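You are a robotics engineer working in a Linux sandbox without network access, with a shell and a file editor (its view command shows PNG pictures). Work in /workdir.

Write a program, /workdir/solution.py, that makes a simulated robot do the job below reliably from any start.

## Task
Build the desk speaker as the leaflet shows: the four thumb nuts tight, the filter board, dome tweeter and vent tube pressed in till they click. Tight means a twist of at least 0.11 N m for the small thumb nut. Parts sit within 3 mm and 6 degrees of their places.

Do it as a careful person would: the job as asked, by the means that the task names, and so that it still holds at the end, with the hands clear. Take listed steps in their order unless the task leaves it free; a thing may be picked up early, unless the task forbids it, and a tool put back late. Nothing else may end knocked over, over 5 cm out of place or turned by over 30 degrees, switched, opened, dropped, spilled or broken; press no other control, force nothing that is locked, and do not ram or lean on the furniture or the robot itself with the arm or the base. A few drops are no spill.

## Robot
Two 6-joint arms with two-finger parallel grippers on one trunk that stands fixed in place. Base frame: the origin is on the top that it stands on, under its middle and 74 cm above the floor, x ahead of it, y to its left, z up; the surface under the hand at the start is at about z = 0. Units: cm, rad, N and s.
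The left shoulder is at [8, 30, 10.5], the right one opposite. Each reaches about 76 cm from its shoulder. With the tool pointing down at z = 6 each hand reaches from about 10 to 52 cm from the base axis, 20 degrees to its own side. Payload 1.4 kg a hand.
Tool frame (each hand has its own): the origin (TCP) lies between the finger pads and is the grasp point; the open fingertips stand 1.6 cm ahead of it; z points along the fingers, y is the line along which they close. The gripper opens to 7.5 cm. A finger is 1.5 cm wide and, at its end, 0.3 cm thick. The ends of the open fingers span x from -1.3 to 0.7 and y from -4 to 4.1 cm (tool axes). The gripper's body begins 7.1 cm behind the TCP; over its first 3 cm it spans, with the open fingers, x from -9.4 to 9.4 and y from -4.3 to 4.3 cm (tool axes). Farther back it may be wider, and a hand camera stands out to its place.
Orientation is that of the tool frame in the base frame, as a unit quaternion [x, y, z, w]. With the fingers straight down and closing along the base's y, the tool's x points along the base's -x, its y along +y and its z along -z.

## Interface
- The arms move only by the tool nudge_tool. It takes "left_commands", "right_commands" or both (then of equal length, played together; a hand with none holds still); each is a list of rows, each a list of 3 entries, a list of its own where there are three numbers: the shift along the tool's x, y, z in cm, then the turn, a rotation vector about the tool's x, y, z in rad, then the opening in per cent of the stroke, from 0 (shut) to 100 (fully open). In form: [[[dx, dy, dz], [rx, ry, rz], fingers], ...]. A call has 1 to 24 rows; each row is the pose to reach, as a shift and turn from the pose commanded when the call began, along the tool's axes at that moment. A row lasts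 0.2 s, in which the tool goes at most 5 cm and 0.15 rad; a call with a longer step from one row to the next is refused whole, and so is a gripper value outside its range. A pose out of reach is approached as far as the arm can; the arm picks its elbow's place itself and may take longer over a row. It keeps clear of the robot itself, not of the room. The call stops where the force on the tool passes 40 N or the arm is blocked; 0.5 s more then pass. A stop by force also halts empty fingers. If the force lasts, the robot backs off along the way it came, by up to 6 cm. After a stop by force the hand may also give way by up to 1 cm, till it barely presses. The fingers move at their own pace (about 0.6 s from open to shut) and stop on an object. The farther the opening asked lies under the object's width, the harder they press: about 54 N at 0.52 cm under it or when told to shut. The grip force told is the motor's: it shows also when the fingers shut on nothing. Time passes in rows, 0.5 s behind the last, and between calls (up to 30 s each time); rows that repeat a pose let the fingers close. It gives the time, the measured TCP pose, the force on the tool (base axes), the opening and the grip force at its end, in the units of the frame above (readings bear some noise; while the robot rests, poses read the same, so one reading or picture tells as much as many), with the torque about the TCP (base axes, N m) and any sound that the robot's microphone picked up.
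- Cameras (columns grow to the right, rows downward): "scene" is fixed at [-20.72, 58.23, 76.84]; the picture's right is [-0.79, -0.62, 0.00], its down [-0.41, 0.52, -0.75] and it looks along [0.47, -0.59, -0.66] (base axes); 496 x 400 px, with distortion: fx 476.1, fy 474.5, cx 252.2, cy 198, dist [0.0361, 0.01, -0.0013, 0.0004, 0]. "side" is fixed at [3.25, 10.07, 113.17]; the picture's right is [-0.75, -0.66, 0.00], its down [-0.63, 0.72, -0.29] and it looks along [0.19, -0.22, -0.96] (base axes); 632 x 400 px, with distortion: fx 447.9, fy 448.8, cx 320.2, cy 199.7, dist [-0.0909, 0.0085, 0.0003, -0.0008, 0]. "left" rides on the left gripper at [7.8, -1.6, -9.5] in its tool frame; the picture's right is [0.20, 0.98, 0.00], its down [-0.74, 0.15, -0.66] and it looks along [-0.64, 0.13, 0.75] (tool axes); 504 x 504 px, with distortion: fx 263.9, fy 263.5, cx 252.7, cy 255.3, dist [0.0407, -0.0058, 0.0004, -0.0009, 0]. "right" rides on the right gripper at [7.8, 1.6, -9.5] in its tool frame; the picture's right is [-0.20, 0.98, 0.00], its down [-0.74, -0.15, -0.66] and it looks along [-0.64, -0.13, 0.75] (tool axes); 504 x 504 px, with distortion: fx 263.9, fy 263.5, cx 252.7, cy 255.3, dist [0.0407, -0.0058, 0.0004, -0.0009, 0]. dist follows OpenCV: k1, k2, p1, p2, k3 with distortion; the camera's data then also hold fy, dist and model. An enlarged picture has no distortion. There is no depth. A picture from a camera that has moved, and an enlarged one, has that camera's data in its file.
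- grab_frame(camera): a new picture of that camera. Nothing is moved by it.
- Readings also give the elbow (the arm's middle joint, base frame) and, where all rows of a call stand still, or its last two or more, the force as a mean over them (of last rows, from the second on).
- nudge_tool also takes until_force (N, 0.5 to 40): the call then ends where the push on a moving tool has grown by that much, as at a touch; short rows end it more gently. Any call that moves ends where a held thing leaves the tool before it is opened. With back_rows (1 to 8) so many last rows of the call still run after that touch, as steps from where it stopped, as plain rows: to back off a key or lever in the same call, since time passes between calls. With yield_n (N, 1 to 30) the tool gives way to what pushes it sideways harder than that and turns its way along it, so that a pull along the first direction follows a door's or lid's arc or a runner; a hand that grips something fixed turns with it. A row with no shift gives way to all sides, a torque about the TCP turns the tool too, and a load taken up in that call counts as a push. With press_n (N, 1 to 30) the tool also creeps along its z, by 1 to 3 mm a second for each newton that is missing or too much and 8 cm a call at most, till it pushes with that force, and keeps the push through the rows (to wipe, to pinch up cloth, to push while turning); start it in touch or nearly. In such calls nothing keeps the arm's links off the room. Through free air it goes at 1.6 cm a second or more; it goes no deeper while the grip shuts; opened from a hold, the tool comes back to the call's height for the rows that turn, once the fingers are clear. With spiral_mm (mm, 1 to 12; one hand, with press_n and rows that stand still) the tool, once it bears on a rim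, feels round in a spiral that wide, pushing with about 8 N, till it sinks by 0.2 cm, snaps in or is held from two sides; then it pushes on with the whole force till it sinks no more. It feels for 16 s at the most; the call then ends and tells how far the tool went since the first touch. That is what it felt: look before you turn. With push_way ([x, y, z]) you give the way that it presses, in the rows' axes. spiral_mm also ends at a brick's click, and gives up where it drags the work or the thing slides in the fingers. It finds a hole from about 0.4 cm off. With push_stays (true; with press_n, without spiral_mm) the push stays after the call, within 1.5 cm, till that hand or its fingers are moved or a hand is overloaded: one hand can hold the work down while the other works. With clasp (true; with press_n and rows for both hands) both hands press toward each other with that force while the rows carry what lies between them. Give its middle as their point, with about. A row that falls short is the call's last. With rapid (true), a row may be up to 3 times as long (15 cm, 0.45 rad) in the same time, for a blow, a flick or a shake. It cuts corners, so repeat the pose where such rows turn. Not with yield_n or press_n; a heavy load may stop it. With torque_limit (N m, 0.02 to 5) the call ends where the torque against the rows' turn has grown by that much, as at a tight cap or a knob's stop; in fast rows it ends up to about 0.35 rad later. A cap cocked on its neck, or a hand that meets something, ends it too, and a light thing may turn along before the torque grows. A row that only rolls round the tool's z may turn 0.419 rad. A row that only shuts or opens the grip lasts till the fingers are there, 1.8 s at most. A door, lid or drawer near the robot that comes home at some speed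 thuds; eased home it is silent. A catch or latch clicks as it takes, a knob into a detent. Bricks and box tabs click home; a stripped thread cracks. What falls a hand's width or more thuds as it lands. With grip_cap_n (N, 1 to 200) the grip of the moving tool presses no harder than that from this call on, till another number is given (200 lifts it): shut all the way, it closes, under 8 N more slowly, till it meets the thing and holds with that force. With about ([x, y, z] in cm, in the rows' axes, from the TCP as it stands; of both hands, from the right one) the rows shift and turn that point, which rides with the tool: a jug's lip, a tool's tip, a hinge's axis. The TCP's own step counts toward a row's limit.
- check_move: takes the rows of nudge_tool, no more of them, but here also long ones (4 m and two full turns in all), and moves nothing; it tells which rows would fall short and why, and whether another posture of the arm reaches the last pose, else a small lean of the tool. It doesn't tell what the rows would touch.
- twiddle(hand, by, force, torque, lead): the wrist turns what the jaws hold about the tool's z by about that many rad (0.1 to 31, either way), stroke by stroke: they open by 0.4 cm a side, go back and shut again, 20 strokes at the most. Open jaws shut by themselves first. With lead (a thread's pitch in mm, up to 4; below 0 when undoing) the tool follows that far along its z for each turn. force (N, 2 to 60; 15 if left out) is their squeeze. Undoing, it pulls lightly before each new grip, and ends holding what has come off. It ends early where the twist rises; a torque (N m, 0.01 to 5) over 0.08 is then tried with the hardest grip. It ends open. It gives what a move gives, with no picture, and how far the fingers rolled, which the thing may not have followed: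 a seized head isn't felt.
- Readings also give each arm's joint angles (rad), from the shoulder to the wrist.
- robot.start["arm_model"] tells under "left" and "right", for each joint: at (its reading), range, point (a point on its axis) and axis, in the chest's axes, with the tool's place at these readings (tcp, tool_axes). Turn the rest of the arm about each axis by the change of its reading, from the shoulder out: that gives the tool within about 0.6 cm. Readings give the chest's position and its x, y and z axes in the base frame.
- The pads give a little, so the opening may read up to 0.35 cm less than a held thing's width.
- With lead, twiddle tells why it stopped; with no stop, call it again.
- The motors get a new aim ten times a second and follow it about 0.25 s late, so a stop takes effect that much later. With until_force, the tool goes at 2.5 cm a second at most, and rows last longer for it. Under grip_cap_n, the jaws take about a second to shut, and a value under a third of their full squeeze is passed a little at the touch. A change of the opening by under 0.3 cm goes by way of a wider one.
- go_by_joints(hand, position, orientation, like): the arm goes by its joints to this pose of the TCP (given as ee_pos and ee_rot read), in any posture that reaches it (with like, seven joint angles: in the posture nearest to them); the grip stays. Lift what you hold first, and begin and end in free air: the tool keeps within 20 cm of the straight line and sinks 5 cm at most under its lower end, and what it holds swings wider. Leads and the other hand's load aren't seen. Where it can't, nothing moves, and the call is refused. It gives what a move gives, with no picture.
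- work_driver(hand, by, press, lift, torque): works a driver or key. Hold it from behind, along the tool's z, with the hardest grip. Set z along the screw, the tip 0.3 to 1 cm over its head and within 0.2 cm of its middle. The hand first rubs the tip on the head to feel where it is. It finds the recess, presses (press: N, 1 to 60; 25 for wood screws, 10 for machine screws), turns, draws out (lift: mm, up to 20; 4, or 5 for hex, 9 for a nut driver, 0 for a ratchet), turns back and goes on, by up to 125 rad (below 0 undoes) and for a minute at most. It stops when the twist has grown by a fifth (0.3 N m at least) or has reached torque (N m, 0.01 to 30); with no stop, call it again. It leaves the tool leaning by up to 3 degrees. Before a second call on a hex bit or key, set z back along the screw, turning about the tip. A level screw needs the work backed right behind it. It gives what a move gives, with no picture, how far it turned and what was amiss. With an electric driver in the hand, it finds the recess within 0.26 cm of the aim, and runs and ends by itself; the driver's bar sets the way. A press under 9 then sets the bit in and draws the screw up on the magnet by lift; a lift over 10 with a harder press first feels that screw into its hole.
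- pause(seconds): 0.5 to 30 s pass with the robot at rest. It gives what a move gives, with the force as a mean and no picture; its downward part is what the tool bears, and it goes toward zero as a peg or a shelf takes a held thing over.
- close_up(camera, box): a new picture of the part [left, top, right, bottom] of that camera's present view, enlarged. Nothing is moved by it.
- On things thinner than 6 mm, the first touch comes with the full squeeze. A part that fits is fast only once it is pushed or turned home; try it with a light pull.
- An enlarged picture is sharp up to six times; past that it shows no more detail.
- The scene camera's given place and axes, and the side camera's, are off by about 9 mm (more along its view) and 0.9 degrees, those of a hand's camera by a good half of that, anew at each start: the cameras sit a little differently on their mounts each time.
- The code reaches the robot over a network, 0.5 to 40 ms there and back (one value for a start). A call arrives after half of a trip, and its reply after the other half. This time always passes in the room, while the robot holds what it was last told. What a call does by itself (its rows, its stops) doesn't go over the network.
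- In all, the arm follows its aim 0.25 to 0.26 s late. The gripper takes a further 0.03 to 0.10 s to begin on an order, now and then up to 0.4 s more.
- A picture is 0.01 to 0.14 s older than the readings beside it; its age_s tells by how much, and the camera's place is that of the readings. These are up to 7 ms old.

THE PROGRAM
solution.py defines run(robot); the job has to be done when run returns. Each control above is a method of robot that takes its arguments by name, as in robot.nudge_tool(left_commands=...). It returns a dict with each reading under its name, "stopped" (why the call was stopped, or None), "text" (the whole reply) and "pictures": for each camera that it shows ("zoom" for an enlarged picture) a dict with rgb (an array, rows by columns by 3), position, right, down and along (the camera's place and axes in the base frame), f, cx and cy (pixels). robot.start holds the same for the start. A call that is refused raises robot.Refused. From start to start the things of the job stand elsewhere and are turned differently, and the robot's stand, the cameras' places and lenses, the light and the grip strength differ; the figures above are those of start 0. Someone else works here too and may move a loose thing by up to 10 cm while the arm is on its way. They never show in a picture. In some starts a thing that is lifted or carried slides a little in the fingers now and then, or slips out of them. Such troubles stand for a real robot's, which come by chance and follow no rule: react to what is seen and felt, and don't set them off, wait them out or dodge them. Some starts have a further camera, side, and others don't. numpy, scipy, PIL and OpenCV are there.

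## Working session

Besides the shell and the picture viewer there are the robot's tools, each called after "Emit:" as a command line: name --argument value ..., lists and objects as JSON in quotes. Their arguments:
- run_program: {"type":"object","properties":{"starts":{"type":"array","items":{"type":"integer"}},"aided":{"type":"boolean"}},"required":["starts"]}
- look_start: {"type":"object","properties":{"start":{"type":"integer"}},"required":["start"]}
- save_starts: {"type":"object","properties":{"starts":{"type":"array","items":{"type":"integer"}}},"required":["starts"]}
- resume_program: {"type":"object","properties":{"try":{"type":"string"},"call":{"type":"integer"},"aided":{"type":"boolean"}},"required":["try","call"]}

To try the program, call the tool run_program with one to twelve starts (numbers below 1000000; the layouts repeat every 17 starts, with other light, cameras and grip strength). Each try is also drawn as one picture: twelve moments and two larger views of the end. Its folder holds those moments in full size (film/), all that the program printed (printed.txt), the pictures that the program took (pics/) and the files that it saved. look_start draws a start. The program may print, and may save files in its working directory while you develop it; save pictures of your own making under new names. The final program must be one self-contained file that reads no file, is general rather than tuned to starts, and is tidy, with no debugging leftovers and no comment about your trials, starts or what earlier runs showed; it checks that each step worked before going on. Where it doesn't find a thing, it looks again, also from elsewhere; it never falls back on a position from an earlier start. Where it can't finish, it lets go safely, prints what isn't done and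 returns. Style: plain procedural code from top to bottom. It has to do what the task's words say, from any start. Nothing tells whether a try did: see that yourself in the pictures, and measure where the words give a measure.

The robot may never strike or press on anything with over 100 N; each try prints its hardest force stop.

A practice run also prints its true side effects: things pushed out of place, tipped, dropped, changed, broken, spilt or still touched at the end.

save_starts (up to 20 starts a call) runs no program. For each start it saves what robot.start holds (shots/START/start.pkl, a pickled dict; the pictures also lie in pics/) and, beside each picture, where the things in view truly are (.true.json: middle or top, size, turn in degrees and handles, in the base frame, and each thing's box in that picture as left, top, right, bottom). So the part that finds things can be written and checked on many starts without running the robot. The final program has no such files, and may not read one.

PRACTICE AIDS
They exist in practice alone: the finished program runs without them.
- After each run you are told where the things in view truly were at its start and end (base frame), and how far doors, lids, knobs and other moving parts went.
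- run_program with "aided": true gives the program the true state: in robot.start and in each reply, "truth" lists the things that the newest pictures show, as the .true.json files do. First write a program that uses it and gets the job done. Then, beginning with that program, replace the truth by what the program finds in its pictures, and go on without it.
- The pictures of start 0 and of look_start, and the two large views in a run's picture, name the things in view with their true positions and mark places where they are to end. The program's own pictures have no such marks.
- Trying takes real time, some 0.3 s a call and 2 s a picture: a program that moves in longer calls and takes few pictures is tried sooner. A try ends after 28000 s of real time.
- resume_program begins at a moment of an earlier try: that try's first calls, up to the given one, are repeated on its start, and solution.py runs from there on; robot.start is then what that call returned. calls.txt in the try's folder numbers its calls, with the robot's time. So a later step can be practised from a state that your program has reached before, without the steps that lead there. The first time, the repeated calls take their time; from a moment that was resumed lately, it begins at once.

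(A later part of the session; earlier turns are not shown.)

View /tmp/b.png

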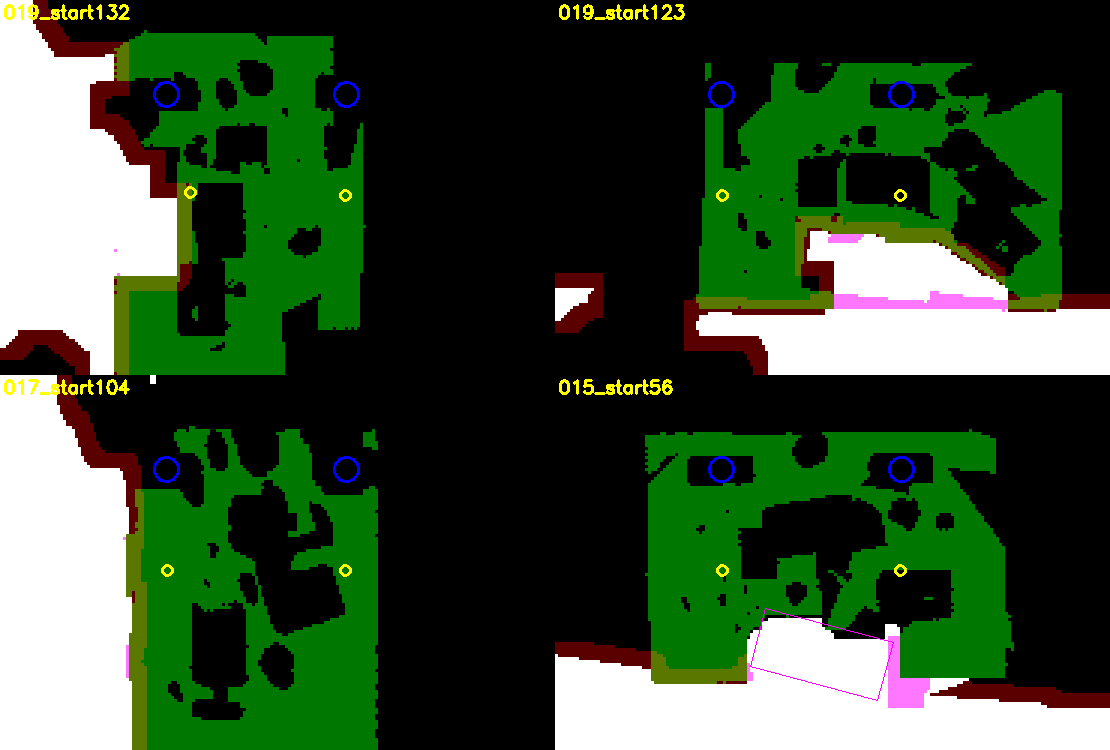

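```bash
cd /workdir; cat src/0head.py src/1arm.py src/2shapes.py src/3est.py
```

```text
"""Builds the desk speaker: finds the parts with the hand cameras, then fits them in the leaflet's order."""
from itertools import islice, product

import cv2
import numpy as np
from scipy.ndimage import gaussian_filter1d, median_filter, minimum_filter1d
from scipy.spatial import ConvexHull
from scipy.spatial.transform import Rotation

W = {}  # All that is known of the robot and the bench during a run.


# ---------------------------------------------------------------- poses

def rx(a):
    return np.array([[1, 0, 0], [0, np.cos(a), -np.sin(a)], [0, np.sin(a), np.cos(a)]])


def ry(a):
    return np.array([[np.cos(a), 0, np.sin(a)], [0, 1, 0], [-np.sin(a), 0, np.cos(a)]])


def rz(a):
    return np.array([[np.cos(a), -np.sin(a), 0], [np.sin(a), np.cos(a), 0], [0, 0, 1]])


def pose(R, p=0):
    T = np.eye(4)
    T[:3, :3], T[:3, 3] = R, p
    return T


def at(x, y, z, yaw=0):
    return pose(rz(yaw), (x, y, z))


def inv(T):
    return pose(T[:3, :3].T, -T[:3, :3].T @ T[:3, 3])


def apply(T, points):
    return np.asarray(points) @ T[:3, :3].T + T[:3, 3]


def twist(x):
    return pose(cv2.Rodrigues(np.array(x[3:], float))[0], x[:3])


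def untwist(T):
    return np.r_[T[:3, 3], Rotation.from_matrix(T[:3, :3]).as_rotvec()]


def adjoint(T):
    R, (x, y, z) = T[:3, :3], T[:3, 3]
    A = np.zeros((6, 6))
    A[:3, :3], A[3:, 3:], A[:3, 3:] = R, R, np.array([[0, -z, y], [z, 0, -x], [-y, x, 0]]) @ R
    return A


def upright(T, z):
    return at(T[0, 3], T[1, 3], z, np.arctan2(T[1, 0] - T[0, 1], T[0, 0] + T[1, 1]))
# ---------------------------------------------------------------- the arms

HANDS = ("left", "right")
BASE = {"left": np.array([6.0, 30.0, 10.5]), "right": np.array([6.0, -30.0, 10.5])}
SIGN = {"left": np.array([-1.0, 1, 1, 1, 1, 1]), "right": np.array([1.0, 1, 1, 1, -1, -1])}
LOW = np.array([-2.583, -1.536, 0.5, -1.536, 0.035, -2.059])
HIGH = np.array([3.019, 2.059, 3.054, 1.536, 3.107, 2.059])
LINKS = np.array([(0, 0, 0), (2, 0, 0), (0, 0, 26.405), (24.5, 0, 6.0), (0, 0, -7.4), (0, 0, 0)])
AXES = np.eye(3)[[2, 1, 1, 1, 0, 2]]
ZERO = np.array([0, 0, 1, 1, 1, 0]) * np.pi / 2
DOWN = np.diag([-1.0, 1.0, -1.0])
FLANGE = pose(DOWN, (-4.4, 0, -16.63))


def chain(hand, q, errors=None):
    """Frames of the arm's foot, of its six joints and of the tool, each shifted and turned by its error."""
    steps = [pose(turn(angle), link) for turn, angle, link in zip((rz, ry, ry, ry, rx, rz), SIGN[hand] * (q - ZERO), LINKS)]
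    frames = [np.eye(4)]
    for k, step in enumerate([at(*BASE[hand]), *steps, FLANGE]):
        frames.append(frames[-1] @ step if errors is None else frames[-1] @ step @ twist(errors[k]))
    return np.array(frames[1:])


def joint_angles(hand, T):
    """Angles that bring the tool of a faultless arm to a pose; out of reach the elbow comes out straight."""
    wrist = T @ inv(FLANGE)
    x, y, z = wrist[:3, 3] - BASE[hand]
    yaw = np.arctan2(y, x)
    M = rz(-yaw) @ wrist[:3, :3]
    pitch = np.arctan2(M[0, 2], M[2, 2])
    out, up = np.hypot(x, y) - 2 + 7.4 * np.sin(pitch), z + 7.4 * np.cos(pitch)
    upper, fore = 26.405, np.hypot(24.5, 6.0)
    bend = np.arccos(np.clip((out ** 2 + up ** 2 - upper ** 2 - fore ** 2) / (2 * upper * fore), -1, 1))
    shoulder = np.arctan2(out, up) - np.arctan2(fore * np.sin(bend), upper + fore * np.cos(bend))
    elbow = bend + np.arctan2(6.0, 24.5)
    turns = [yaw, shoulder, elbow - np.pi / 2, pitch + np.pi / 2 - shoulder - elbow, -np.arcsin(np.clip(M[1, 2], -1, 1)), np.arctan2(M[1, 0], M[1, 1])]
    return SIGN[hand] * turns + ZERO


def joint_room(q):
    return min((q - LOW).min(), (HIGH - q).min())


def camera_mount(hand):
    s = 1 if hand == "left" else -1
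    axes = np.array([[0.2025 * s, -0.7385, -0.6431], [0.9792, 0.1528 * s, 0.1329 * s], [0, -0.6567, 0.7542]])
    return twist(untwist(pose(axes, (7.8, -1.62 * s, -9.48))))
# ---------------------------------------------------------------- shapes

# Colours as (lightness, red - green, blue - green) of the logarithms, with their spreads.
COLOURS = {
    "mat": ((-0.07, -0.205, -0.18), (0.3, 0.033, 0.033)),
    "oak": ((0.1, 0.21, -0.5), (0.45, 0.08, 0.12)),
    "walnut": ((-0.45, 0.28, -0.28), (0.42, 0.09, 0.09)),
    "pale": ((0.25, 0.19, -0.34), (0.38, 0.06, 0.08)),
    "ply": ((0.35, 0.13, -0.21), (0.38, 0.065, 0.085)),
    "black": ((-0.65, -0.01, -0.02), (0.4, 0.05, 0.055)),
    "hole": ((-1.1, 0.3, -0.35), (0.5, 0.2, 0.22)),
    "grey": ((0.1, -0.01, 0.01), (0.3, 0.035, 0.035)),
    "slate": ((-0.35, -0.04, -0.01), (0.42, 0.045, 0.055)),
    "green": ((-0.48, -0.5, -0.32), (0.3, 0.14, 0.09)),
    "blue": ((-0.2, -0.42, 0.48), (0.3, 0.12, 0.14)),
    "copper": ((-0.5, 0.46, -0.72), (0.42, 0.14, 0.35)),
    "yellow": ((0.0, 0.15, -0.82), (0.3, 0.06, 0.14)),
    "brass": ((-0.3, 0.18, -1.0), (0.45, 0.1, 0.22)),
    "steel": ((0.15, 0.0, -0.03), (0.38, 0.05, 0.07)),
}
COLOUR_NAMES = [*COLOURS, "finger", "backdrop"]
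SIDES = (-1, 1)
CORNERS = [(a, b) for a in SIDES for b in SIDES]


def solid(points, colour, hole=False):
    """A convex piece; a hole is cut out of the pieces listed before it."""
    points = np.array(points, float)
    hull = ConvexHull(points)
    planes = hull.equations
    face, k = np.nonzero(hull.neighbors > np.arange(len(planes))[:, None])
    other = hull.neighbors[face, k]
    bent = np.sum(planes[face, :3] * planes[other, :3], 1) < 0.9999
    face, k, other = face[bent], k[bent], other[bent]
    return dict(points=points, ends=np.c_[hull.simplices[face, (k + 1) % 3], hull.simplices[face, (k + 2) % 3]],
                faces=np.stack([planes[face, :3], planes[other, :3]], 1), colour=COLOUR_NAMES.index(colour), hole=hole,
                planes=planes[np.unique(np.round(planes, 4) + 0.0, axis=0, return_index=True)[1]])


def box(xs, ys, zs, colour):
    return solid([(x, y, z) for x in xs for y in ys for z in zs], colour)


def circle(radius):
    sides = 32 if radius > 0.77 else 16
    angles = np.arange(sides) * 2 * np.pi / sides
    return np.c_[np.cos(angles), np.sin(angles)] * (1 + np.pi ** 2 / sides ** 2 / 3)


def lathe(x, y, profile, colour, hole=False):
    """A round piece from its (radius, height) profile."""
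    ring = circle(max(r for r, z in profile))
    return solid([(x + r * c, y + r * s, z) for r, z in profile for c, s in ring], colour, hole)


def bore(x, y, radius, zs, colour):
    return lathe(x, y, [(radius, z) for z in zs], colour, True)


def shape(*solids, turned=False):
    first = np.cumsum([0] + [len(s["points"]) for s in solids])
    points = np.vstack([s["points"] for s in solids])
    middle = (points.min(0) + points.max(0)) / 2
    return dict(points=points, ends=np.vstack([s["ends"] + n for s, n in zip(solids, first)]),
                faces=np.vstack([s["faces"] for s in solids]), planes=np.vstack([s["planes"] for s in solids]).astype(np.float32),
                starts=np.cumsum([0] + [len(s["planes"]) for s in solids])[:-1],
                colour=np.array([s["colour"] for s in solids]), hole=np.array([s["hole"] for s in solids]),
                lids=np.concatenate([s["hole"] & (np.abs(s["planes"][:, 2]) > 0.999) for s in solids]),
                turned=turned, middle=middle, radius=np.linalg.norm(points - middle, axis=1).max())


def cabinet_shape():
    pieces = [box((-11.5, 11.5), (-7, 7), (0, 1.2), "oak"), lathe(-4.6, 0, [(0.52, 1.2), (0.52, 2.4), (0.32, 3.2)], "pale")]
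    for k in SIDES:
        pieces += [box((-9.1, 9.1), (7 * k, 5.8 * k), (1.2, 7.2), "oak"), box((11.5 * k, 10.3 * k), (-4.6, 4.6), (1.2, 7.2), "oak"),
                   box((6.2 + 2.02 * k, 6.2 + 2.35 * k), (-3.15, 3.15), (1.2, 1.58), "hole"),
                   box((4.18, 8.22), (2.82 * k, 3.15 * k), (1.2, 1.58), "hole")]
    for a, b in CORNERS:
        pieces += [box((11.5 * a, 9.1 * a), (7 * b, 4.6 * b), (1.2, 7.2), "walnut"), bore(10.3 * a, 5.8 * b, 0.41, (5.3, 7.2), "hole"),
                   box((1.8 + 0.48 * a, 1.8 + 1.08 * a), (5.2 * b, 5.8 * b), (1.2, 6.95), "pale")]
    return shape(*pieces)


def brace_pieces(z):
    windows = [[(x, 2.6 * k + 1.52 * c, z + 2.6 + 1.52 * s) for x in (-0.45, 0.45) for c, s in circle(1.52)] for k in SIDES]
    return [box((-0.45, 0.45), (-5.75, 5.75), (z, z + 5.9), "ply")] + [solid(window, "ply", True) for window in windows]


def gripper_shape(hand, gap):
    half, side = gap / 2, 1 if hand == "right" else -1
    pieces = [box((0.68, -4), (side * (-half - 2.5), side * (3.3 - half)), (-6.2, -6.65), "finger"),
              box((-0.6, -9.4), (-4.2, 4.2), (-7.1, -14), "finger")]
    for k in SIDES:
        tip, knee, root = ([(x, k * (half + y), z) for x in (0.68, back) for y in (inner, outer)] for z, back, inner, outer in FINGER)
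        pieces += [solid(tip + knee, "finger"), solid(knee + root, "finger"),
                   box((0.68, -6.6), (k * (half + 0.52), k * (half + 2.5)), (-5.09, -5.9), "finger")]
    return shape(*pieces)


# Sections of a finger: tool z, its back edge, and its inner and outer face beyond half the opening.
FINGER = ((1.6, -0.4, -0.045, 0.33), (-0.87, -2.69, 0.107, 0.736), (-5.09, -6.6, 0.368, 2.495))
HOLDER = [box((-2.5, -0.54), (-7.5, 7.5), (0, 1.75), "pale"), box((0.54, 8.5), (-7.5, 7.5), (0, 1.75), "pale"),
          box((-0.54, 0.54), (-7.5, 7.5), (0, 0.6), "pale")] + [bore(6, 1.8 * n, 0.42, (0.6, 1.75), "hole") for n in (-3, -1, 1, 3)]
SHAPES = {
    "mat": shape(box((-300, 300), (-300, 300), (-1, 0), "mat")),
    "backdrop": shape(box((-300, 300), (-300, 300), (100, 101), "backdrop")),
    "cabinet": cabinet_shape(),
    "baffle": shape(box((-11.5, 11.5), (-7, 7), (0, 1.2), "oak"), bore(-4.6, 0, 4.04, (0, 1.2), "oak"),
                    bore(6.2, 2.7, 1.72, (0, 1.2), "oak"), bore(6.2, -3.4, 1.52, (0, 1.2), "oak"),
                    *[bore(10.3 * a, 5.8 * b, 0.42, (0, 1.2), "hole") for a, b in CORNERS],
                    *[lathe(-4.6 + 3.32 * a, 3.32 * b, [(0.225, 1.2), (0.225, 2.6)], "steel") for a, b in CORNERS]),
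    "holder": shape(*HOLDER, *brace_pieces(0.6)),
    "empty holder": shape(*HOLDER),
    "brace": shape(*brace_pieces(0)),
    "driver": shape(lathe(0, 0, [(3, 0), (3, 2)], "black"), lathe(0, 0, [(2.5, 2), (3.9, 3.62)], "black"),
                    lathe(0, 0, [(5.5, 3.62), (5.5, 4.02)], "black"), lathe(0, 0, [(1.1, 2.8), (3.245, 4.02)], "yellow", True),
                    lathe(0, 0, [(1.12, 2.8), (1.12, 5.6), (0.97, 6.15), (0.56, 6.57), (0.1, 6.72)], "copper"), turned=True),
    "board": shape(box((-2, 2), (-2.8, 2.8), (0, 0.6), "green"), box((-1.39, 1.39), (-2.29, -0.9), (0.6, 2.6), "blue"),
                   lathe(0, 1.1, [(1.4, 0.6), (1.4, 0.8)], "black"), lathe(0, 1.1, [(1.26, 0.8), (1.26, 2.4)], "copper"),
                   lathe(0, 1.1, [(1.4, 2.4), (1.4, 2.6)], "black")),
    "ring": shape(lathe(0, 0, [(2.6, 0), (2.7, 0.1), (2.7, 2.1), (2.6, 2.2)], "grey"), bore(0, 0, 0.6, (0, 2.2), "slate"), turned=True),
    "tweeter": shape(lathe(0, 0, [(1.7, 0), (1.7, 1.8)], "black"), lathe(0, 0, [(2.6, 1.8), (2.6, 2.6), (2.5, 2.7)], "black"),
                     lathe(0, 0, [(1.2, 2.1), (2, 2.7)], "black", True), lathe(0, 0, [(1.08, 2.1), (0.78, 2.35), (0.3, 2.5)], "slate"), turned=True),
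    "tube": shape(lathe(0, 0, [(1.5, 0), (1.5, 3.6)], "slate"), lathe(0, 0, [(2, 3.6), (2, 4.4), (1.9, 4.5)], "slate"),
                  lathe(0, 0, [(1.26, 3.98), (1.59, 4.5)], "slate", True), bore(0, 0, 1.26, (0, 4.03), "slate"), turned=True),
    "nut": shape(lathe(0, 0, [(0.555, 0), (0.555, 0.52)], "brass"),
                 lathe(0, 0, [(0.82, 0.52), (0.886, 0.585), (0.886, 1.335), (0.82, 1.4)], "brass"), bore(0, 0, 0.3, (0, 1.4), "brass"), turned=True),
    "dowel": shape(lathe(0, 0, [(0.285, 0), (0.39, 0.105), (0.39, 2.895), (0.285, 3)], "walnut"), turned=True),
}
# The leaflet's stand, from the middle of its front edge; it leans back.
LEAFLET = shape(solid([(x, y, z) for x, z in ((-0.5, 0), (11.5, 27), (14, 27), (20, 0)) for y in (-22, 22)], "steel"))
# The mast between the arms, which leans back, and what rides on the frame of each joint.
MAST = shape(lathe(0, 0, [(4.5, 0), (4.5, 10)], "slate"),
             solid([(x + 3.2 * c, 3 * s, z) for x, z in ((0, 10), (-18, 61)) for c, s in circle(1)], "slate"))
LIMBS = (shape(box((-4, 4), (-10, 10), (-10.5, -9.5), "black"), lathe(0, 0, [(4.5, -9.5), (4.5, 4)], "black")),
         shape(box((-4, 4), (-4, 4), (-4, 30), "steel")), shape(box((-4, 28), (-3.5, 3.5), (-1, 9.5), "steel")),
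         shape(box((-4, 4), (-4, 4), (-11, 3.5), "black")), shape(box((-4, 4), (-4, 4), (-5, 3), "black")))
# The room that a hand has to stay out of: round its own arm's foot, round the other arm's and round the mast's.
KEEP_OUT = [shape(lathe(0, 0, profile, "black")) for profile in ([(5.8, 2), (5.8, 11)], [(6.5, 2), (6.5, 25)], [(5.6, 0), (5.6, 6), (4.9, 10.5)])]
# ---------------------------------------------------------------- one Kalman filter for the arms' faults and the things' poses

ARM_STATES = 72
SLACK, OFFSET, SAG, PLAY, MOUNT = (np.arange(42 + 6 * k, 48 + 6 * k) for k in range(5))
SLACK_SPREAD = np.array([0.04] * 3 + [0.0018] * 3)
ARM_SPREAD = np.r_[[0.2] * 3, [0.012] * 3, np.tile([0.1] * 3 + [0.006] * 3, 6), SLACK_SPREAD,
                   [0.045] * 6, [0.01] * 6, [0.003] * 6, 0.35, 0.35, 0.7, [0.007] * 3]
FIT_NOISE = np.diag(np.square([0.012] * 3 + [0.0012] * 3))
LINK_MASSES = np.array([0, 0.6, 1.0, 0.6, 0.5, 0.9])


def true_chain(hand, q):
    """Where the arm's frames really are at these joint readings, and how their errors depend on the arm's states."""
    frames = chain(hand, q)
    centres = (frames[1:-1, :3, 3] + frames[2:, :3, 3]) / 2
    E = np.eye(48, ARM_STATES)
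    for k, frame in enumerate(frames[1:-1]):
        lever, axis = LINK_MASSES[k:] @ (centres[k:] - frame[:3, 3]), frame[:3, :3] @ AXES[k]
        torque = (axis[1] * lever[0] - axis[0] * lever[1]) / 40
        E[6 * k + 9:6 * k + 12, [OFFSET[k], SAG[k], PLAY[k]]] = np.outer(AXES[k], (SIGN[hand][k], torque, W[hand]["play"][k]))
    return chain(hand, q, (E @ W["x"][W[hand]["states"]]).reshape(8, 6)), E


def true_tool(hand, q):
    """Where the tool really is at these joint readings, and how that depends on the state."""
    frames, E = true_chain(hand, q)
    back, J = inv(frames[-1]), np.zeros((6, len(W["x"])))
    J[:, W[hand]["states"]] = np.hstack([adjoint(back @ frame) for frame in frames]) @ E
    return frames[-1], J


def readings_for(hand, T):
    """The joint readings at which the tool really is at this pose."""
    aim = T
    for _ in range(4):
        q = joint_angles(hand, aim) - W["x"][W[hand]["states"][OFFSET]]
        aim = aim @ inv(true_chain(hand, q)[0][-1]) @ T
    return q


def placed(thing):
    """Pose of a hand, camera or thing in the base frame, and how that depends on the state."""
    if thing is None:
        return np.eye(4), np.zeros((6, len(W["x"])))
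    if "q" in thing:
        return true_tool(thing["hand"], thing["q"])
    (T, J), slot = placed(thing["on"]), thing["slot"]
    offset = thing["T"] @ twist(W["x"][slot])
    J = adjoint(inv(offset)) @ J
    J[:, slot] += np.eye(6)
    return T @ offset, J


def where(thing):
    return placed(thing)[0]


def relative(viewer, thing):
    """Pose of a thing as seen from another, how that depends on the state, and its covariance."""
    (V, by_viewer), (T, by_thing) = placed(viewer), placed(thing)
    J = by_thing - adjoint(inv(T) @ V) @ by_viewer
    return inv(V) @ T, J, J @ W["P"] @ J.T + FIT_NOISE


def put(thing, on, T, spread):
    """Forgets a thing's pose and starts from this one, given in the frame of what it is on."""
    if "slot" not in thing:
        thing["slot"] = np.arange(6) + len(W["x"])
        W["x"], W["P"] = np.pad(W["x"], (0, 6)), np.pad(W["P"], (0, 6))
    slot = thing["slot"]
    W["x"][slot], W["P"][slot], W["P"][:, slot] = 0, 0, 0
    thing.update(on=on, T=T)
    loosen(thing, spread)


def loosen(thing, spread):
    W["P"][np.ix_(thing["slot"], thing["slot"])] += np.diag(np.square(spread)) if np.ndim(spread) == 1 else spread


def fuse(camera, thing, T, information):
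    """Iterated update with a fitted pose and the information of its edges."""
    x, P = W["x"], W["P"]
    for _ in range(3):
        expected, J, S = relative(camera, thing)
        W["x"] = x + P @ J.T @ np.linalg.solve(S, untwist(inv(expected) @ T) + J @ (W["x"] - x))
    P = P - P @ J.T @ np.linalg.solve(np.eye(6) + information @ S, information) @ J @ P
    W["P"] = (P + P.T) / 2


def read_arms(reply):
    for hand in HANDS:
        arm = W[hand]
        q = np.delete(np.array(reply[hand + "_joint angles"], float), 2)
        frames = chain(hand, q)
        J = np.array([np.cross(s * frame[:3, :3] @ axis, frames[-1, :3, 3] - frame[:3, 3]) for frame, axis, s in zip(frames[1:], AXES, SIGN[hand])])
        q = q + J @ np.linalg.solve(J.T @ J + 100 * np.eye(3), reply[hand + "_ee_pos"] - frames[-1, :3, 3])
        moved, slack = q - arm.get("q", q), arm["states"][SLACK]
        kept = np.exp(-np.linalg.norm(moved) / 0.4)
        W["x"][slack] *= kept
        W["P"][slack] *= kept
        W["P"][:, slack] *= kept
        W["P"][slack, slack] += (1 - kept ** 2) * SLACK_SPREAD ** 2
        gap = reply[hand + "_finger_gap"]
        arm.update(q=q, play=np.clip(arm["play"] + moved * SIGN[hand] / 0.004, -1, 1), gap=gap)
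        if abs(gap - arm.get("drawn", -1)) > 0.01:
            arm.update(shape=gripper_shape(hand, gap), drawn=gap)


def begin(robot):
    W.clear()
    W.update(robot=robot, x=np.zeros(2 * ARM_STATES), P=np.diag(np.tile(ARM_SPREAD, 2) ** 2), rng=np.random.default_rng(0),
             working=None, begun=False, clicked=False, disturbed=False, views=[], cameras={},
             unseen=np.ones(len(CELLS)), vacated=np.zeros(len(CELLS), bool))
    for k, hand in enumerate(HANDS):
        W[hand] = dict(hand=hand, kind="gripper", states=np.arange(ARM_STATES) + k * ARM_STATES, play=np.zeros(6), opening=7.5, load=None)
        W["cameras"][hand] = dict(name=hand, on=W[hand], T=camera_mount(hand), slot=W[hand]["states"][MOUNT])
    for name, picture in robot.start["pictures"].items():
        if name not in HANDS:
            W["cameras"][name] = dict(name=name)
            axes = np.array([picture["right"], picture["down"], picture["along"]]).T
            put(W["cameras"][name], None, twist(untwist(pose(axes, picture["position"]))), [0.6, 0.6, 1.2, 0.012, 0.012, 0.012])
        W["cameras"][name].update(balance=np.array([4.8, 0, 0]), trust=1e-4, hues=np.zeros((71, 71)), focal=picture["f"],
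                                  centre=(picture["cx"], picture["cy"]), size=np.array(picture["rgb"].shape[1::-1]))
    W["things"] = [unfound(kind) for kind in PARTS]
    call("pause", seconds=0.5)
    for hand in HANDS:
        W[hand]["aimed"] = chain(hand, W[hand]["q"])[-1]
```

```bash
cd /workdir; cat src/8plan.py src/9hold.py
```

```text
# ---------------------------------------------------------------- choosing a hand and a grip

# Grips on an upright part: x, y and height of the fingertips, turn of the closing line from the part's y, width, opening.
GRIPS = {
    "cabinet": [(-1.5, 6.4 * k, 4.6, 0, 1.2, 3.0) for k in SIDES],
    "board": [(0, 0.105, 1.2, 0, 4.79, 6.0), (0, 1.1, 1.2, np.pi / 2, 2.8, 3.9), (0, -1.6, 1.2, np.pi / 2, 2.78, 3.9)],
    "ring": [(0, 0, 0.7, 0, 5.4, 6.6)],
    "brace": [(0, 0, 4.0, np.pi / 2, 0.9, 2.4)],
    "dowel": [(0, 0, 2.0, 0, 0.78, 2.4)],
    "baffle": [(1.93, 1.63, 0.1, 1.816, 5.75, 6.9), (2.0, -2.08, 0.1, 1.266, 6.15, 7.3), (6.2, -0.45, 0.1, 0, 3.3, 4.4),
               (-4.6, 5.52, 0.1, 0, 3.06, 4.4), (-4.6, -5.52, 0.1, 0, 3.06, 4.4)],
    "driver": [(0, 0, 3.9, 0, 2.24, 3.4)],
    "nut": [(0, 0, 0.45, 0, 1.77, 3.0)],
    "tube": [(0, 0, 3.85, 0, 4.0, 5.2)],
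    "tweeter": [(0, 0, 2.05, 0, 5.2, 6.4)],
}
# Parts with a rim that can be pinched from farther off than any grip reaches: radius and height of the fingertips, opening.
RIMS = {"tweeter": (1.86, 2.25, 2.6), "driver": (4.5, 3.82, 2.4)}
TILTS = np.radians([0, 8, 16, 24, 32, 36, 40, 44, 48, 56, 64, 90, -8, -16, -24, -32, -39])
TURNS = 24


def grip_pose(grip, tilt, turn):
    """The tool's pose in the part's frame; it is tilted about its closing line, the camera's side down."""
    x, y, z, yaw = grip[:4]
    edge = np.clip(0.75 * tilt, -0.3, 0.55)
    z += max((0.68 - edge) * np.sin(tilt), (-0.4 - edge) * np.sin(tilt))
    ahead = min(0.5, grip[4] / 2 - 0.12) - 0.95 * np.cos(tilt) if tilt > 0.9 else 0
    return at(x, y, z, yaw + turn * 2 * np.pi / TURNS) @ pose(ry(-tilt) @ DOWN, (ahead, 0, 0)) @ at(-edge, 0, -1.6)


def grips_of(kind):
    """All ways to hold a part, as (grip, tilt, turn)."""
    turns = range(TURNS) if kind == "driver" or not SYMMETRY[kind] else (0, TURNS // 2)
    return [(grip, tilt, turn) for grip in GRIPS[kind] for tilt in TILTS for turn in turns]


def rough_readings(hand, T):
    return joint_angles(hand, T) - W["x"][W[hand]["states"][OFFSET]]


def strain(hand, tools):
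    """How awkward it is for an arm to take these poses; None where it can't."""
    total = 0
    for T in tools:
        q = rough_readings(hand, T)
        if joint_room(q) < 0.035:
            return None
        rooms = np.minimum(q - LOW, HIGH - q)
        total += np.sum(0.03 / rooms) + 0.15 * abs(q[5]) + 0.3 * abs(q[4] - np.pi / 2)
    return total / len(tools)


def backed(thing, T):
    """The tool drawn back from a grip until the fingertips are well above the thing."""
    rise = apply(where(thing), thing["shape"]["points"])[:, 2].max() + 1.5 - apply(T, (0, 0, 1.6))[2]
    return at(0, 0, 0.5 * rise) @ T @ at(0, 0, 0.5 * rise / T[2, 2])


def is_allowed(hand, T):
    """Whether the robot's own guard against meeting itself lets the tool get to a pose."""
    arm = np.linspace(BASE[hand][:2], T[:2, 3], 20)
    if np.linalg.norm(arm[-1] - arm[0]) > 16 and np.linalg.norm(arm, axis=1).min() > 11:
        return True
    row = untwist(inv(W[hand]["aimed"]) @ as_read(hand, T)).tolist()
    text = call("check_move", **{hand + "_commands": [[row[:3], row[3:], 40]]})["text"]
    note("guard", hand, T[:3, 3], T[:3, 2], text[-150:])  #DEV
    return not ("robot's body" in text and "no clear posture" in text)


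def is_clear(hand, tools, opening, bodies, cramped=False):
    """Whether an arm can take these poses, with room to spare unless the place is cramped; the first is the tightest."""
    qs, points = [rough_readings(hand, T) for T in tools], hand_points(hand, opening)
    if cramped:
        points[:, 3] = np.where(points[:, 2] > -7, 0.5 * points[:, 3], -0.2)
    return (clearance(hand, qs, points, bodies, tools).min() > 0
            and all(joint_room(q) > 0.2 or joint_room(readings_for(hand, T)) > 0.02 for q, T in zip(qs, tools)) and is_allowed(hand, tools[0]))


def hidden(hand, tool, body, T, bodies):
    """The share of a body that a hand's camera can't see from a pose of the tool."""
    back = inv(tool @ camera_mount(hand))
    points = apply(back, edge_points(body, T, 0)[:, :3])
    return np.mean(cast([(other, back @ B) for other, B in bodies], points / points[:, 2:])[0] < points[:, 2] - 0.5)


def distaste(thing, hand, grip, turn):
    """What speaks against a grip from the ones that have failed on this thing."""
    return sum(0.4 + (way[0] == grip) * max(0, np.cos((way[2] - turn) * 2 * np.pi / TURNS)) ** 4 for who, way in thing["failed"] if who == hand)


def choose(thing, start, goal, height):
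    """The easiest way for one hand to take a thing from a pose and lower it from a height to a goal, or None."""
    kind, offers, checked, best = thing["kind"], [], {}, None
    there = dict(thing, on=None, T=start @ inv(twist(W["x"][thing["slot"]])))
    step = TURNS // SYMMETRY[kind] if SYMMETRY[kind] else 1
    for hand in HANDS:
        ends = {}
        for way in grips_of(kind):
            G = grip_pose(*way)
            if (start @ G)[2, 2] < -0.3:
                ends[way, 0] = [start @ G, backed(there, start @ G)]
            if (goal @ G)[2, 2] < -0.3:
                ends[way, 1] = [goal @ G, at(0, 0, height) @ goal @ G]
        costs = {key: strain(hand, tools) for key, tools in ends.items()}
        for ((grip, tilt, turn), end), cost in costs.items():
            for other in range(turn % step, TURNS, step) if end == 0 and cost is not None else ():
                keys = ((grip, tilt, turn), 0), ((grip, tilt, other), 1)
                if costs.get(keys[1]) is not None:
                    total = cost + costs[keys[1]] + 1.5 * abs(tilt) + 0.4 * GRIPS[kind].index(grip) + 0.2 * (hand != W["working"])
                    offers.append((total + distaste(thing, hand, grip, turn), hand, [(key, ends[key]) for key in keys]))
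    around_it = {hand: obstacles(hand, thing, arms=False) for hand in HANDS}
    for total, hand, legs in sorted(offers, key=lambda offer: offer[0]):
        if best and total >= best["cost"]:
            break
        for key, (low, high) in legs:
            (grip, _, _), end = key
            opening = min(grip[5], grip[4] + 0.85) if thing["cramped"] else grip[5]
            if (hand, key) not in checked:
                tools = [low @ twist(untwist(inv(low) @ high) * share) for share in (0, 0.25, 0.6, 1)]
                clear = is_clear(hand, tools, opening - 0.4 * end, around_it[hand] + [(thing["shape"], start)] * (1 - end), thing["cramped"])
                checked[hand, key] = np.inf if not clear else 0 if end else 3 * hidden(hand, high, thing["shape"], start, around_it[hand])
            total += checked[hand, key]
            if total == np.inf:
                break
        if total < (best["cost"] if best else np.inf):
            G = grip_pose(*legs[0][0][0])
            best = dict(hand=hand, grip=G, width=grip[4], opening=opening, goal=legs[1][1][0] @ inv(G), cost=total, way=legs[0][0][0])
    return best


def free_spots(thing):
    """Bare places on the mat with room for a thing, the handiest first."""
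    radius = min(7.5, np.linalg.norm(thing["shape"]["points"][:, :2], axis=1).max())
    cells = CELLS[(W["space"] > radius + 1) & np.all(CELLS[:, :2] % 3 == 0, 1)]
    room = distances(cells + (0, 0, 0.5), obstacles("left", thing, arms=False), radius + 5) - radius
    reach = np.array([np.linalg.norm(cells[:, :2] - BASE[hand][:2], axis=1) for hand in HANDS])
    own, far = (np.argmin([np.linalg.norm(where(t)[:3, 3] - BASE[hand]) for hand in HANDS]) for t in (thing, one("cabinet")))
    stretch = 3 * np.abs(reach.min(0) - 28) if thing["kind"] == "cabinet" else np.maximum(np.abs(reach[[own, far]] - 32), 6).sum(0)
    cost = stretch - 2 * room + 2 * np.maximum(18 - cells[:, 0], 0) + 2 * np.maximum(24 - reach.min(0), 0)
    return cells[room > 2][np.argsort(cost[room > 2])]


def has_room(thing, T, bodies, room=1.2):
    points = edge_points(thing["shape"], T, 0)
    return distances(points, bodies).min() > room and on_grid(W["space"], points).min() > 0


def is_lying(thing):
    return where(thing)[2, 2] < 0.5


def stops_for(thing, room):
    """Poses in which a thing can rest on the mat for a while, the handiest first."""
    yaws = np.arange(0, 2 * np.pi, np.pi / 6) if SYMMETRY[thing["kind"]] in (1, 2) or is_lying(thing) else [0]
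    bodies, rest = obstacles("left", thing, arms=False), LYING[thing["kind"]] if is_lying(thing) else np.eye(4)
    return (T for T in (at(x, y, 0, yaw) @ rest for x, y, _ in free_spots(thing)[:60] for yaw in yaws) if has_room(thing, T, bodies, room))


def plan(thing, goal, height):
    """The next move toward a goal: straight there, or to a free spot from which the goal can be reached."""
    start = where(thing)
    way = choose(thing, start, goal, height)
    if way:
        return dict(way, final=True)
    for stop in islice(stops_for(thing, 1.2), 300) if choose(thing, start, start, 3) else ():
        way = choose(thing, start, stop, 3)
        if way and choose(thing, stop, goal, height):
            return dict(way, final=False)
    return None


def rim_pinches(thing, hand, bodies):
    """Poses of the tool, nearly level and closing up and down, in which the fingertips reach round a part's rim."""
    start, (radius, z, opening) = where(thing), RIMS[thing["kind"]]
    bearing = np.arctan2(*(start[:2, 3] - BASE[hand][:2])[::-1])
    for pitch, skew, side in product(np.radians([19, 22, 25, 28]), (0, -0.12, 0.12), SIDES):
        T = at(*start[:2, 3], 0, bearing + skew) @ pose(ry(pitch - np.pi / 2) @ rz(side * np.pi / 2) @ DOWN, (-radius, 0, z)) @ at(0, 0, -1.6)
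        tools = [T, T @ at(0, 0, -4)]
        if strain(hand, tools) and is_clear(hand, tools, opening, bodies + [(thing["shape"], start)]):
            yield T


def plan_drag(thing):
    """Hand, pinch and shift with which a part that no grip reaches can be drawn to where one does, or None."""
    start, opening = where(thing), RIMS[thing["kind"]][2]
    for hand in sorted(HANDS, key=lambda hand: np.linalg.norm(start[:3, 3] - BASE[hand])):
        bodies = obstacles(hand, thing, arms=False)
        for T, length, heading in product(islice(rim_pinches(thing, hand, bodies), 4), (16, 12, 8), (0, 0.3, -0.3, 0.6, -0.6)):
            pull = -length * rz(np.arctan2(T[1, 2], T[0, 2]) + heading)[:, 0]
            moves = [at(*pull * share) for share in (1, 0.8, 0.55, 0.3)]
            tools = [moves[0] @ T @ at(0, 0, -4)] + [move @ T for move in moves]
            if (all(distances(edge_points(thing["shape"], move @ start, 0), bodies).min() > 1 for move in moves)
                    and on_grid(W["space"], np.array([(move @ start)[:3, 3] for move in moves[:2]])).min() > 1.5
                    and strain(hand, tools) and is_clear(hand, tools, opening, bodies) and choose(thing, moves[0] @ start, moves[0] @ start, 3)):
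                return hand, inv(start) @ T, moves[0]
    return None
# ---------------------------------------------------------------- taking, carrying and putting down

def look(hand, thing, margin=1.0, shifts=(0,)):
    return sight(snap(hand, around(thing, margin)), thing, 0.4, shifts)


def find_again(hand, thing):
    """Looks round for a thing that isn't where it was: first from here, then from elsewhere."""
    if thing["state"] != "missing":
        lose(thing)
    observe(snap(hand))
    return survey(lambda: thing["state"] != "missing")


def settle(hand, T, point, near, tries=3):
    """Lands the tool at a pose, and again while a point that rides with it is farther off than that. Returns how far off it is."""
    for _ in range(tries):
        free = land(hand, T)
        error = apply(T, point) - apply(where(W[hand]), point)
        note("settle", error, np.degrees(untwist(inv(where(W[hand])) @ T)[3:]))  #DEV
        if not free or np.linalg.norm(error * (1, 1, 0.7)) < near:
            break
    return np.linalg.norm(error)


def take(thing, way):
    """Picks a thing up in the planned way. False if it has moved or the grip failed."""
    hand, arm = way["hand"], W[way["hand"]]
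    use(hand)
    arm["opening"], expected = way["opening"], where(thing)
    if not travel(hand, readings_for(hand, backed(thing, where(thing) @ way["grip"]))):
        thing["failed"].append((hand, way["way"]))
        return False
    seen = look(hand, thing, 2.0, (0.15, 0.8))
    if seen is None:
        observe(snap(hand), LANDMARKS)
    if seen is False or thing["state"] == "missing" or seen is None and (thing["kind"] in LANDMARKS or doubt(arm, thing) > 0.4):
        thing["failed"].append((hand, way["way"]))
        find_again(hand, thing)
        return False
    change = untwist(inv(expected) @ where(thing))
    if np.linalg.norm(change[:3]) > 2 or np.linalg.norm(change[3:]) > 0.15:
        return False
    if np.linalg.norm(change[:3]) > 0.5:
        shift(hand, backed(thing, where(thing) @ way["grip"]))
    there = land(hand, at(0, 0, 0.4) @ where(thing) @ way["grip"])
    if way["width"] < 2 or thing["kind"] == "baffle":
        look(hand, thing, margin=0.5)
    there = there and settle(hand, where(thing) @ way["grip"], (0, 0, 1.2), 0.1) < 0.6
    if not there or not -0.45 < set_fingers(hand, 0)[hand + "_finger_gap"] - way["width"] < (0.5 if thing["kind"] == "baffle" else 0.2):
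        set_fingers(hand, way["opening"])
        shift(hand, backed(thing, where(thing) @ way["grip"]))
        loosen(thing, resting(where(thing), 0.5, 0.1, 0.1, 0.01))
        thing["failed"].append((hand, way["way"]))
        if not seen:
            find_again(hand, thing)
        return False
    thing["origin"] = where(thing)
    hold(hand, thing, way)
    rise(hand, 4, 1.0)
    sag = (arm["aimed"] - chain(hand, arm["q"])[-1])[2, 3]
    if sag > 0.9 and not has_slipped(hand):
        take_up_sag(hand)
        rise(hand, sag, 1.0)
    return check_load(hand)


def hold(hand, thing, way):
    """Notes that the fingers have closed on a thing, which centres it between them and squares it to them."""
    arm = W[hand]
    off = untwist(relative(arm, thing)[0] @ way["grip"]) * (1, 0, 1, 0, 1, 0)
    A = adjoint(way["grip"])
    put(thing, arm, twist(off) @ inv(way["grip"]), A @ np.diag(np.square([0.08, 0.03, 0.08, 0.015, 0.03, 0.02])) @ A.T + 1e-6 * np.eye(6))
    thing.update(state="held", way=way, slid=False)
    thing.pop("share", None)
    arm["load"] = thing


def scattered_fit(view, body, others, T, cov, best):
    """Betters a fit by beginning it anew from many poses, at first all round the expected one and then ever nearer the best."""
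    for spread, count in ((1.0, 12), (0.5, 7), (0.25, 4)):
        middle = T if spread == 1 else best[1]
        for x in spread * W["rng"].standard_normal((count, 6)) @ np.linalg.cholesky(cov).T:
            fitted, information, share = refine(view, body, middle @ twist(x), T, cov, others)
            change = untwist(inv(T) @ fitted)
            if share > best[0] + 0.02 and change @ np.linalg.solve(cov, change) < 16 and agreement(view, body, fitted, others)[2] > 0.5:
                best = share, fitted, information, 1
    return best


def check_load(hand, view=None):
    """Sees how the load sits in the fingers, where it may have slid. False if it is gone."""
    arm, thing = W[hand], W[hand]["load"]
    if has_slipped(hand):
        note("dropped", thing["kind"])  #DEV
        arm["load"] = None
        put(thing, None, where(thing), [1] * 6)
        lose(thing)
        return False
    view, A = view or snap(hand, around(thing, 0.8)), adjoint(inv(relative(arm, thing)[0]) @ at(0, 0, 1.2))
    creep, slide = (A @ np.diag(np.square([x, 0.01, x, 0.004, turn, 0.004])) @ A.T for x, turn in ((0.025, 0.008), (0.35, 0.12)))
    loosen(thing, creep)
    others, (T, _, cov) = scene_of(view, thing), relative(view["camera"], thing)
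    fit = best_fit(view, thing, others, T, cov, 0.4, 30)
    if fit[0] < 0.85 * thing.get("share", 1):
        other = best_fit(view, thing, others, T, cov + slide, 0.5, 16)
        if other[0] < 0.78 and (thing["slid"] or other[0] > fit[0] + 0.12 or fit[0] < 0.7 * min(0.7, thing.get("share", 1))):
            other = scattered_fit(view, thing["shape"], others, T, cov + slide, other)
        if other[0] > max(0.38, fit[0] + (0.06 if thing["slid"] else 0.12)):
            note("SLID", thing["kind"], untwist(inv(T) @ other[1]), f"share {other[0]:.2f}")  #DEV
            loosen(thing, slide)
            fit, thing["slid"] = other, True
    if fit[0] > 0.27:
        accept(view, thing, fit, others)
    if not thing["slid"]:
        thing.setdefault("share", max(0.5, fit[0]))
    return True


def tool_for(hand, T):
    """The tool's pose that brings its load to a pose."""
    return T @ inv(relative(W[hand], W[hand]["load"])[0])


def let_go(hand, height):
    """Opens the fingers and lifts the hand off its load."""
    thing = W[hand]["load"]
    set_fingers(hand, thing["way"]["opening"] - 0.4)
    put(thing, None, where(thing), [0.1] * 3 + [0.01] * 3)
    thing["state"], W[hand]["load"] = "loose", None
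    rise(hand, height)
    take_up_sag(hand)


def set_down(hand, goal):
    """Stands the load on the bench."""
    thing = W[hand]["load"]
    if not travel(hand, readings_for(hand, tool_for(hand, at(0, 0, 3) @ goal))) or not check_load(hand):
        return False
    land(hand, tool_for(hand, at(0, 0, 0.6) @ goal))
    shift(hand, tool_for(hand, at(0, 0, -0.4) @ goal), 0.25)
    shift(hand, where(W[hand]))
    let_go(hand, 4)
    T = upright(where(thing) @ inv(goal), 0) @ goal
    put(thing, None, T, resting(T, 0.25, 0.05, *((0.3, 0.03) if goal[2, 3] > 0.3 else ())))
    return True


def put_away(hand):
    """Stands a load that couldn't be fitted on a free spot, or else where it came from, so that it can be taken another way."""
    thing, bodies = W[hand]["load"], obstacles(hand, arms=False)
    if not check_load(hand):
        return True
    thing["failed"].append((hand, thing["way"]["way"]))
    stops = (at(x, y, 0, yaw) for x, y, _ in free_spots(thing)[:150] for yaw in np.arange(0, 2 * np.pi, np.pi / 4))
    for stop in stops:
        tools = [tool_for(hand, at(0, 0, z) @ stop) for z in (0, 3)]
        if strain(hand, tools) and is_clear(hand, tools, thing["way"]["opening"], bodies) and has_room(thing, stop, bodies):
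            if set_down(hand, stop) or not W[hand]["load"] or not check_load(hand):
                return True
            break
    return set_down(hand, thing["origin"]) or not W[hand]["load"] or not check_load(hand)


def drag(thing):
    """Draws a part that is too far off nearer by its rim. False if there is no way to."""
    way = thing["kind"] in RIMS and plan_drag(thing)
    note("DRAG", thing["kind"], way and (way[0], way[2][:3, 3]))  #DEV
    if not way:
        return False
    (hand, pinch, move), opening = way, RIMS[thing["kind"]][2]
    use(hand)
    W[hand]["opening"], expected = opening, where(thing)
    if not travel(hand, readings_for(hand, expected @ pinch @ at(0, 0, -4))):
        return False
    for back in (4, 1.6):
        land(hand, where(thing) @ pinch @ at(0, 0, -back))
        if look(hand, thing, 2.0, (0.15, 0.8)) is False or np.linalg.norm(where(thing)[:3, 3] - expected[:3, 3]) > 2.5:
            return find_again(hand, thing)
    settle(hand, where(thing) @ pinch @ at(0, 0, -1.2), (0, 0, 1.6), 0.1)
    shift(hand, where(thing) @ pinch, 0.25)
    if set_fingers(hand, 0, grip_cap_n=15)[hand + "_finger_gap"] > 0.15:
        start = where(W[hand])
        shift(hand, move @ start, 0.7)
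        T = at(*(where(W[hand]) - start)[:2, 3], 0) @ where(thing)
        put(thing, None, T, resting(T, 0.8, 0.2))
    set_fingers(hand, opening, grip_cap_n=200)
    shift(hand, where(W[hand]) @ at(0, 0, -4), 0.6)
    return look(hand, thing, 3.0, (0.15, 2)) or find_again(hand, thing)


def bring_near(cabinet):
    """Carries the cabinet to where a hand can work in it from above, if it stands too far off for that."""
    for _ in range(4):
        if not survey(lambda: cabinet["state"] != "missing") or min(np.linalg.norm((where(cabinet)[:3, 3] - BASE[hand])[:2]) for hand in HANDS) < 39:
            return
        way = next((way for way in (choose(cabinet, where(cabinet), stop, 4) for stop in islice(stops_for(cabinet, 2.5), 40)) if way), None)
        note("BRING", way and (way["hand"], round(np.degrees(way["way"][1])), way["goal"][:3, 3]))  #DEV
        if way is None:
            return
        if take(cabinet, way) and set_down(way["hand"], way["goal"]):
            find_work(way["hand"])
            W["vacated"] |= distances(CELLS + (0, 0, 0.5), [(cabinet["shape"], cabinet["origin"])], 3.0, False) < 2
            map_bench()
        elif W[way["hand"]]["load"]:
            put_away(way["hand"])
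```

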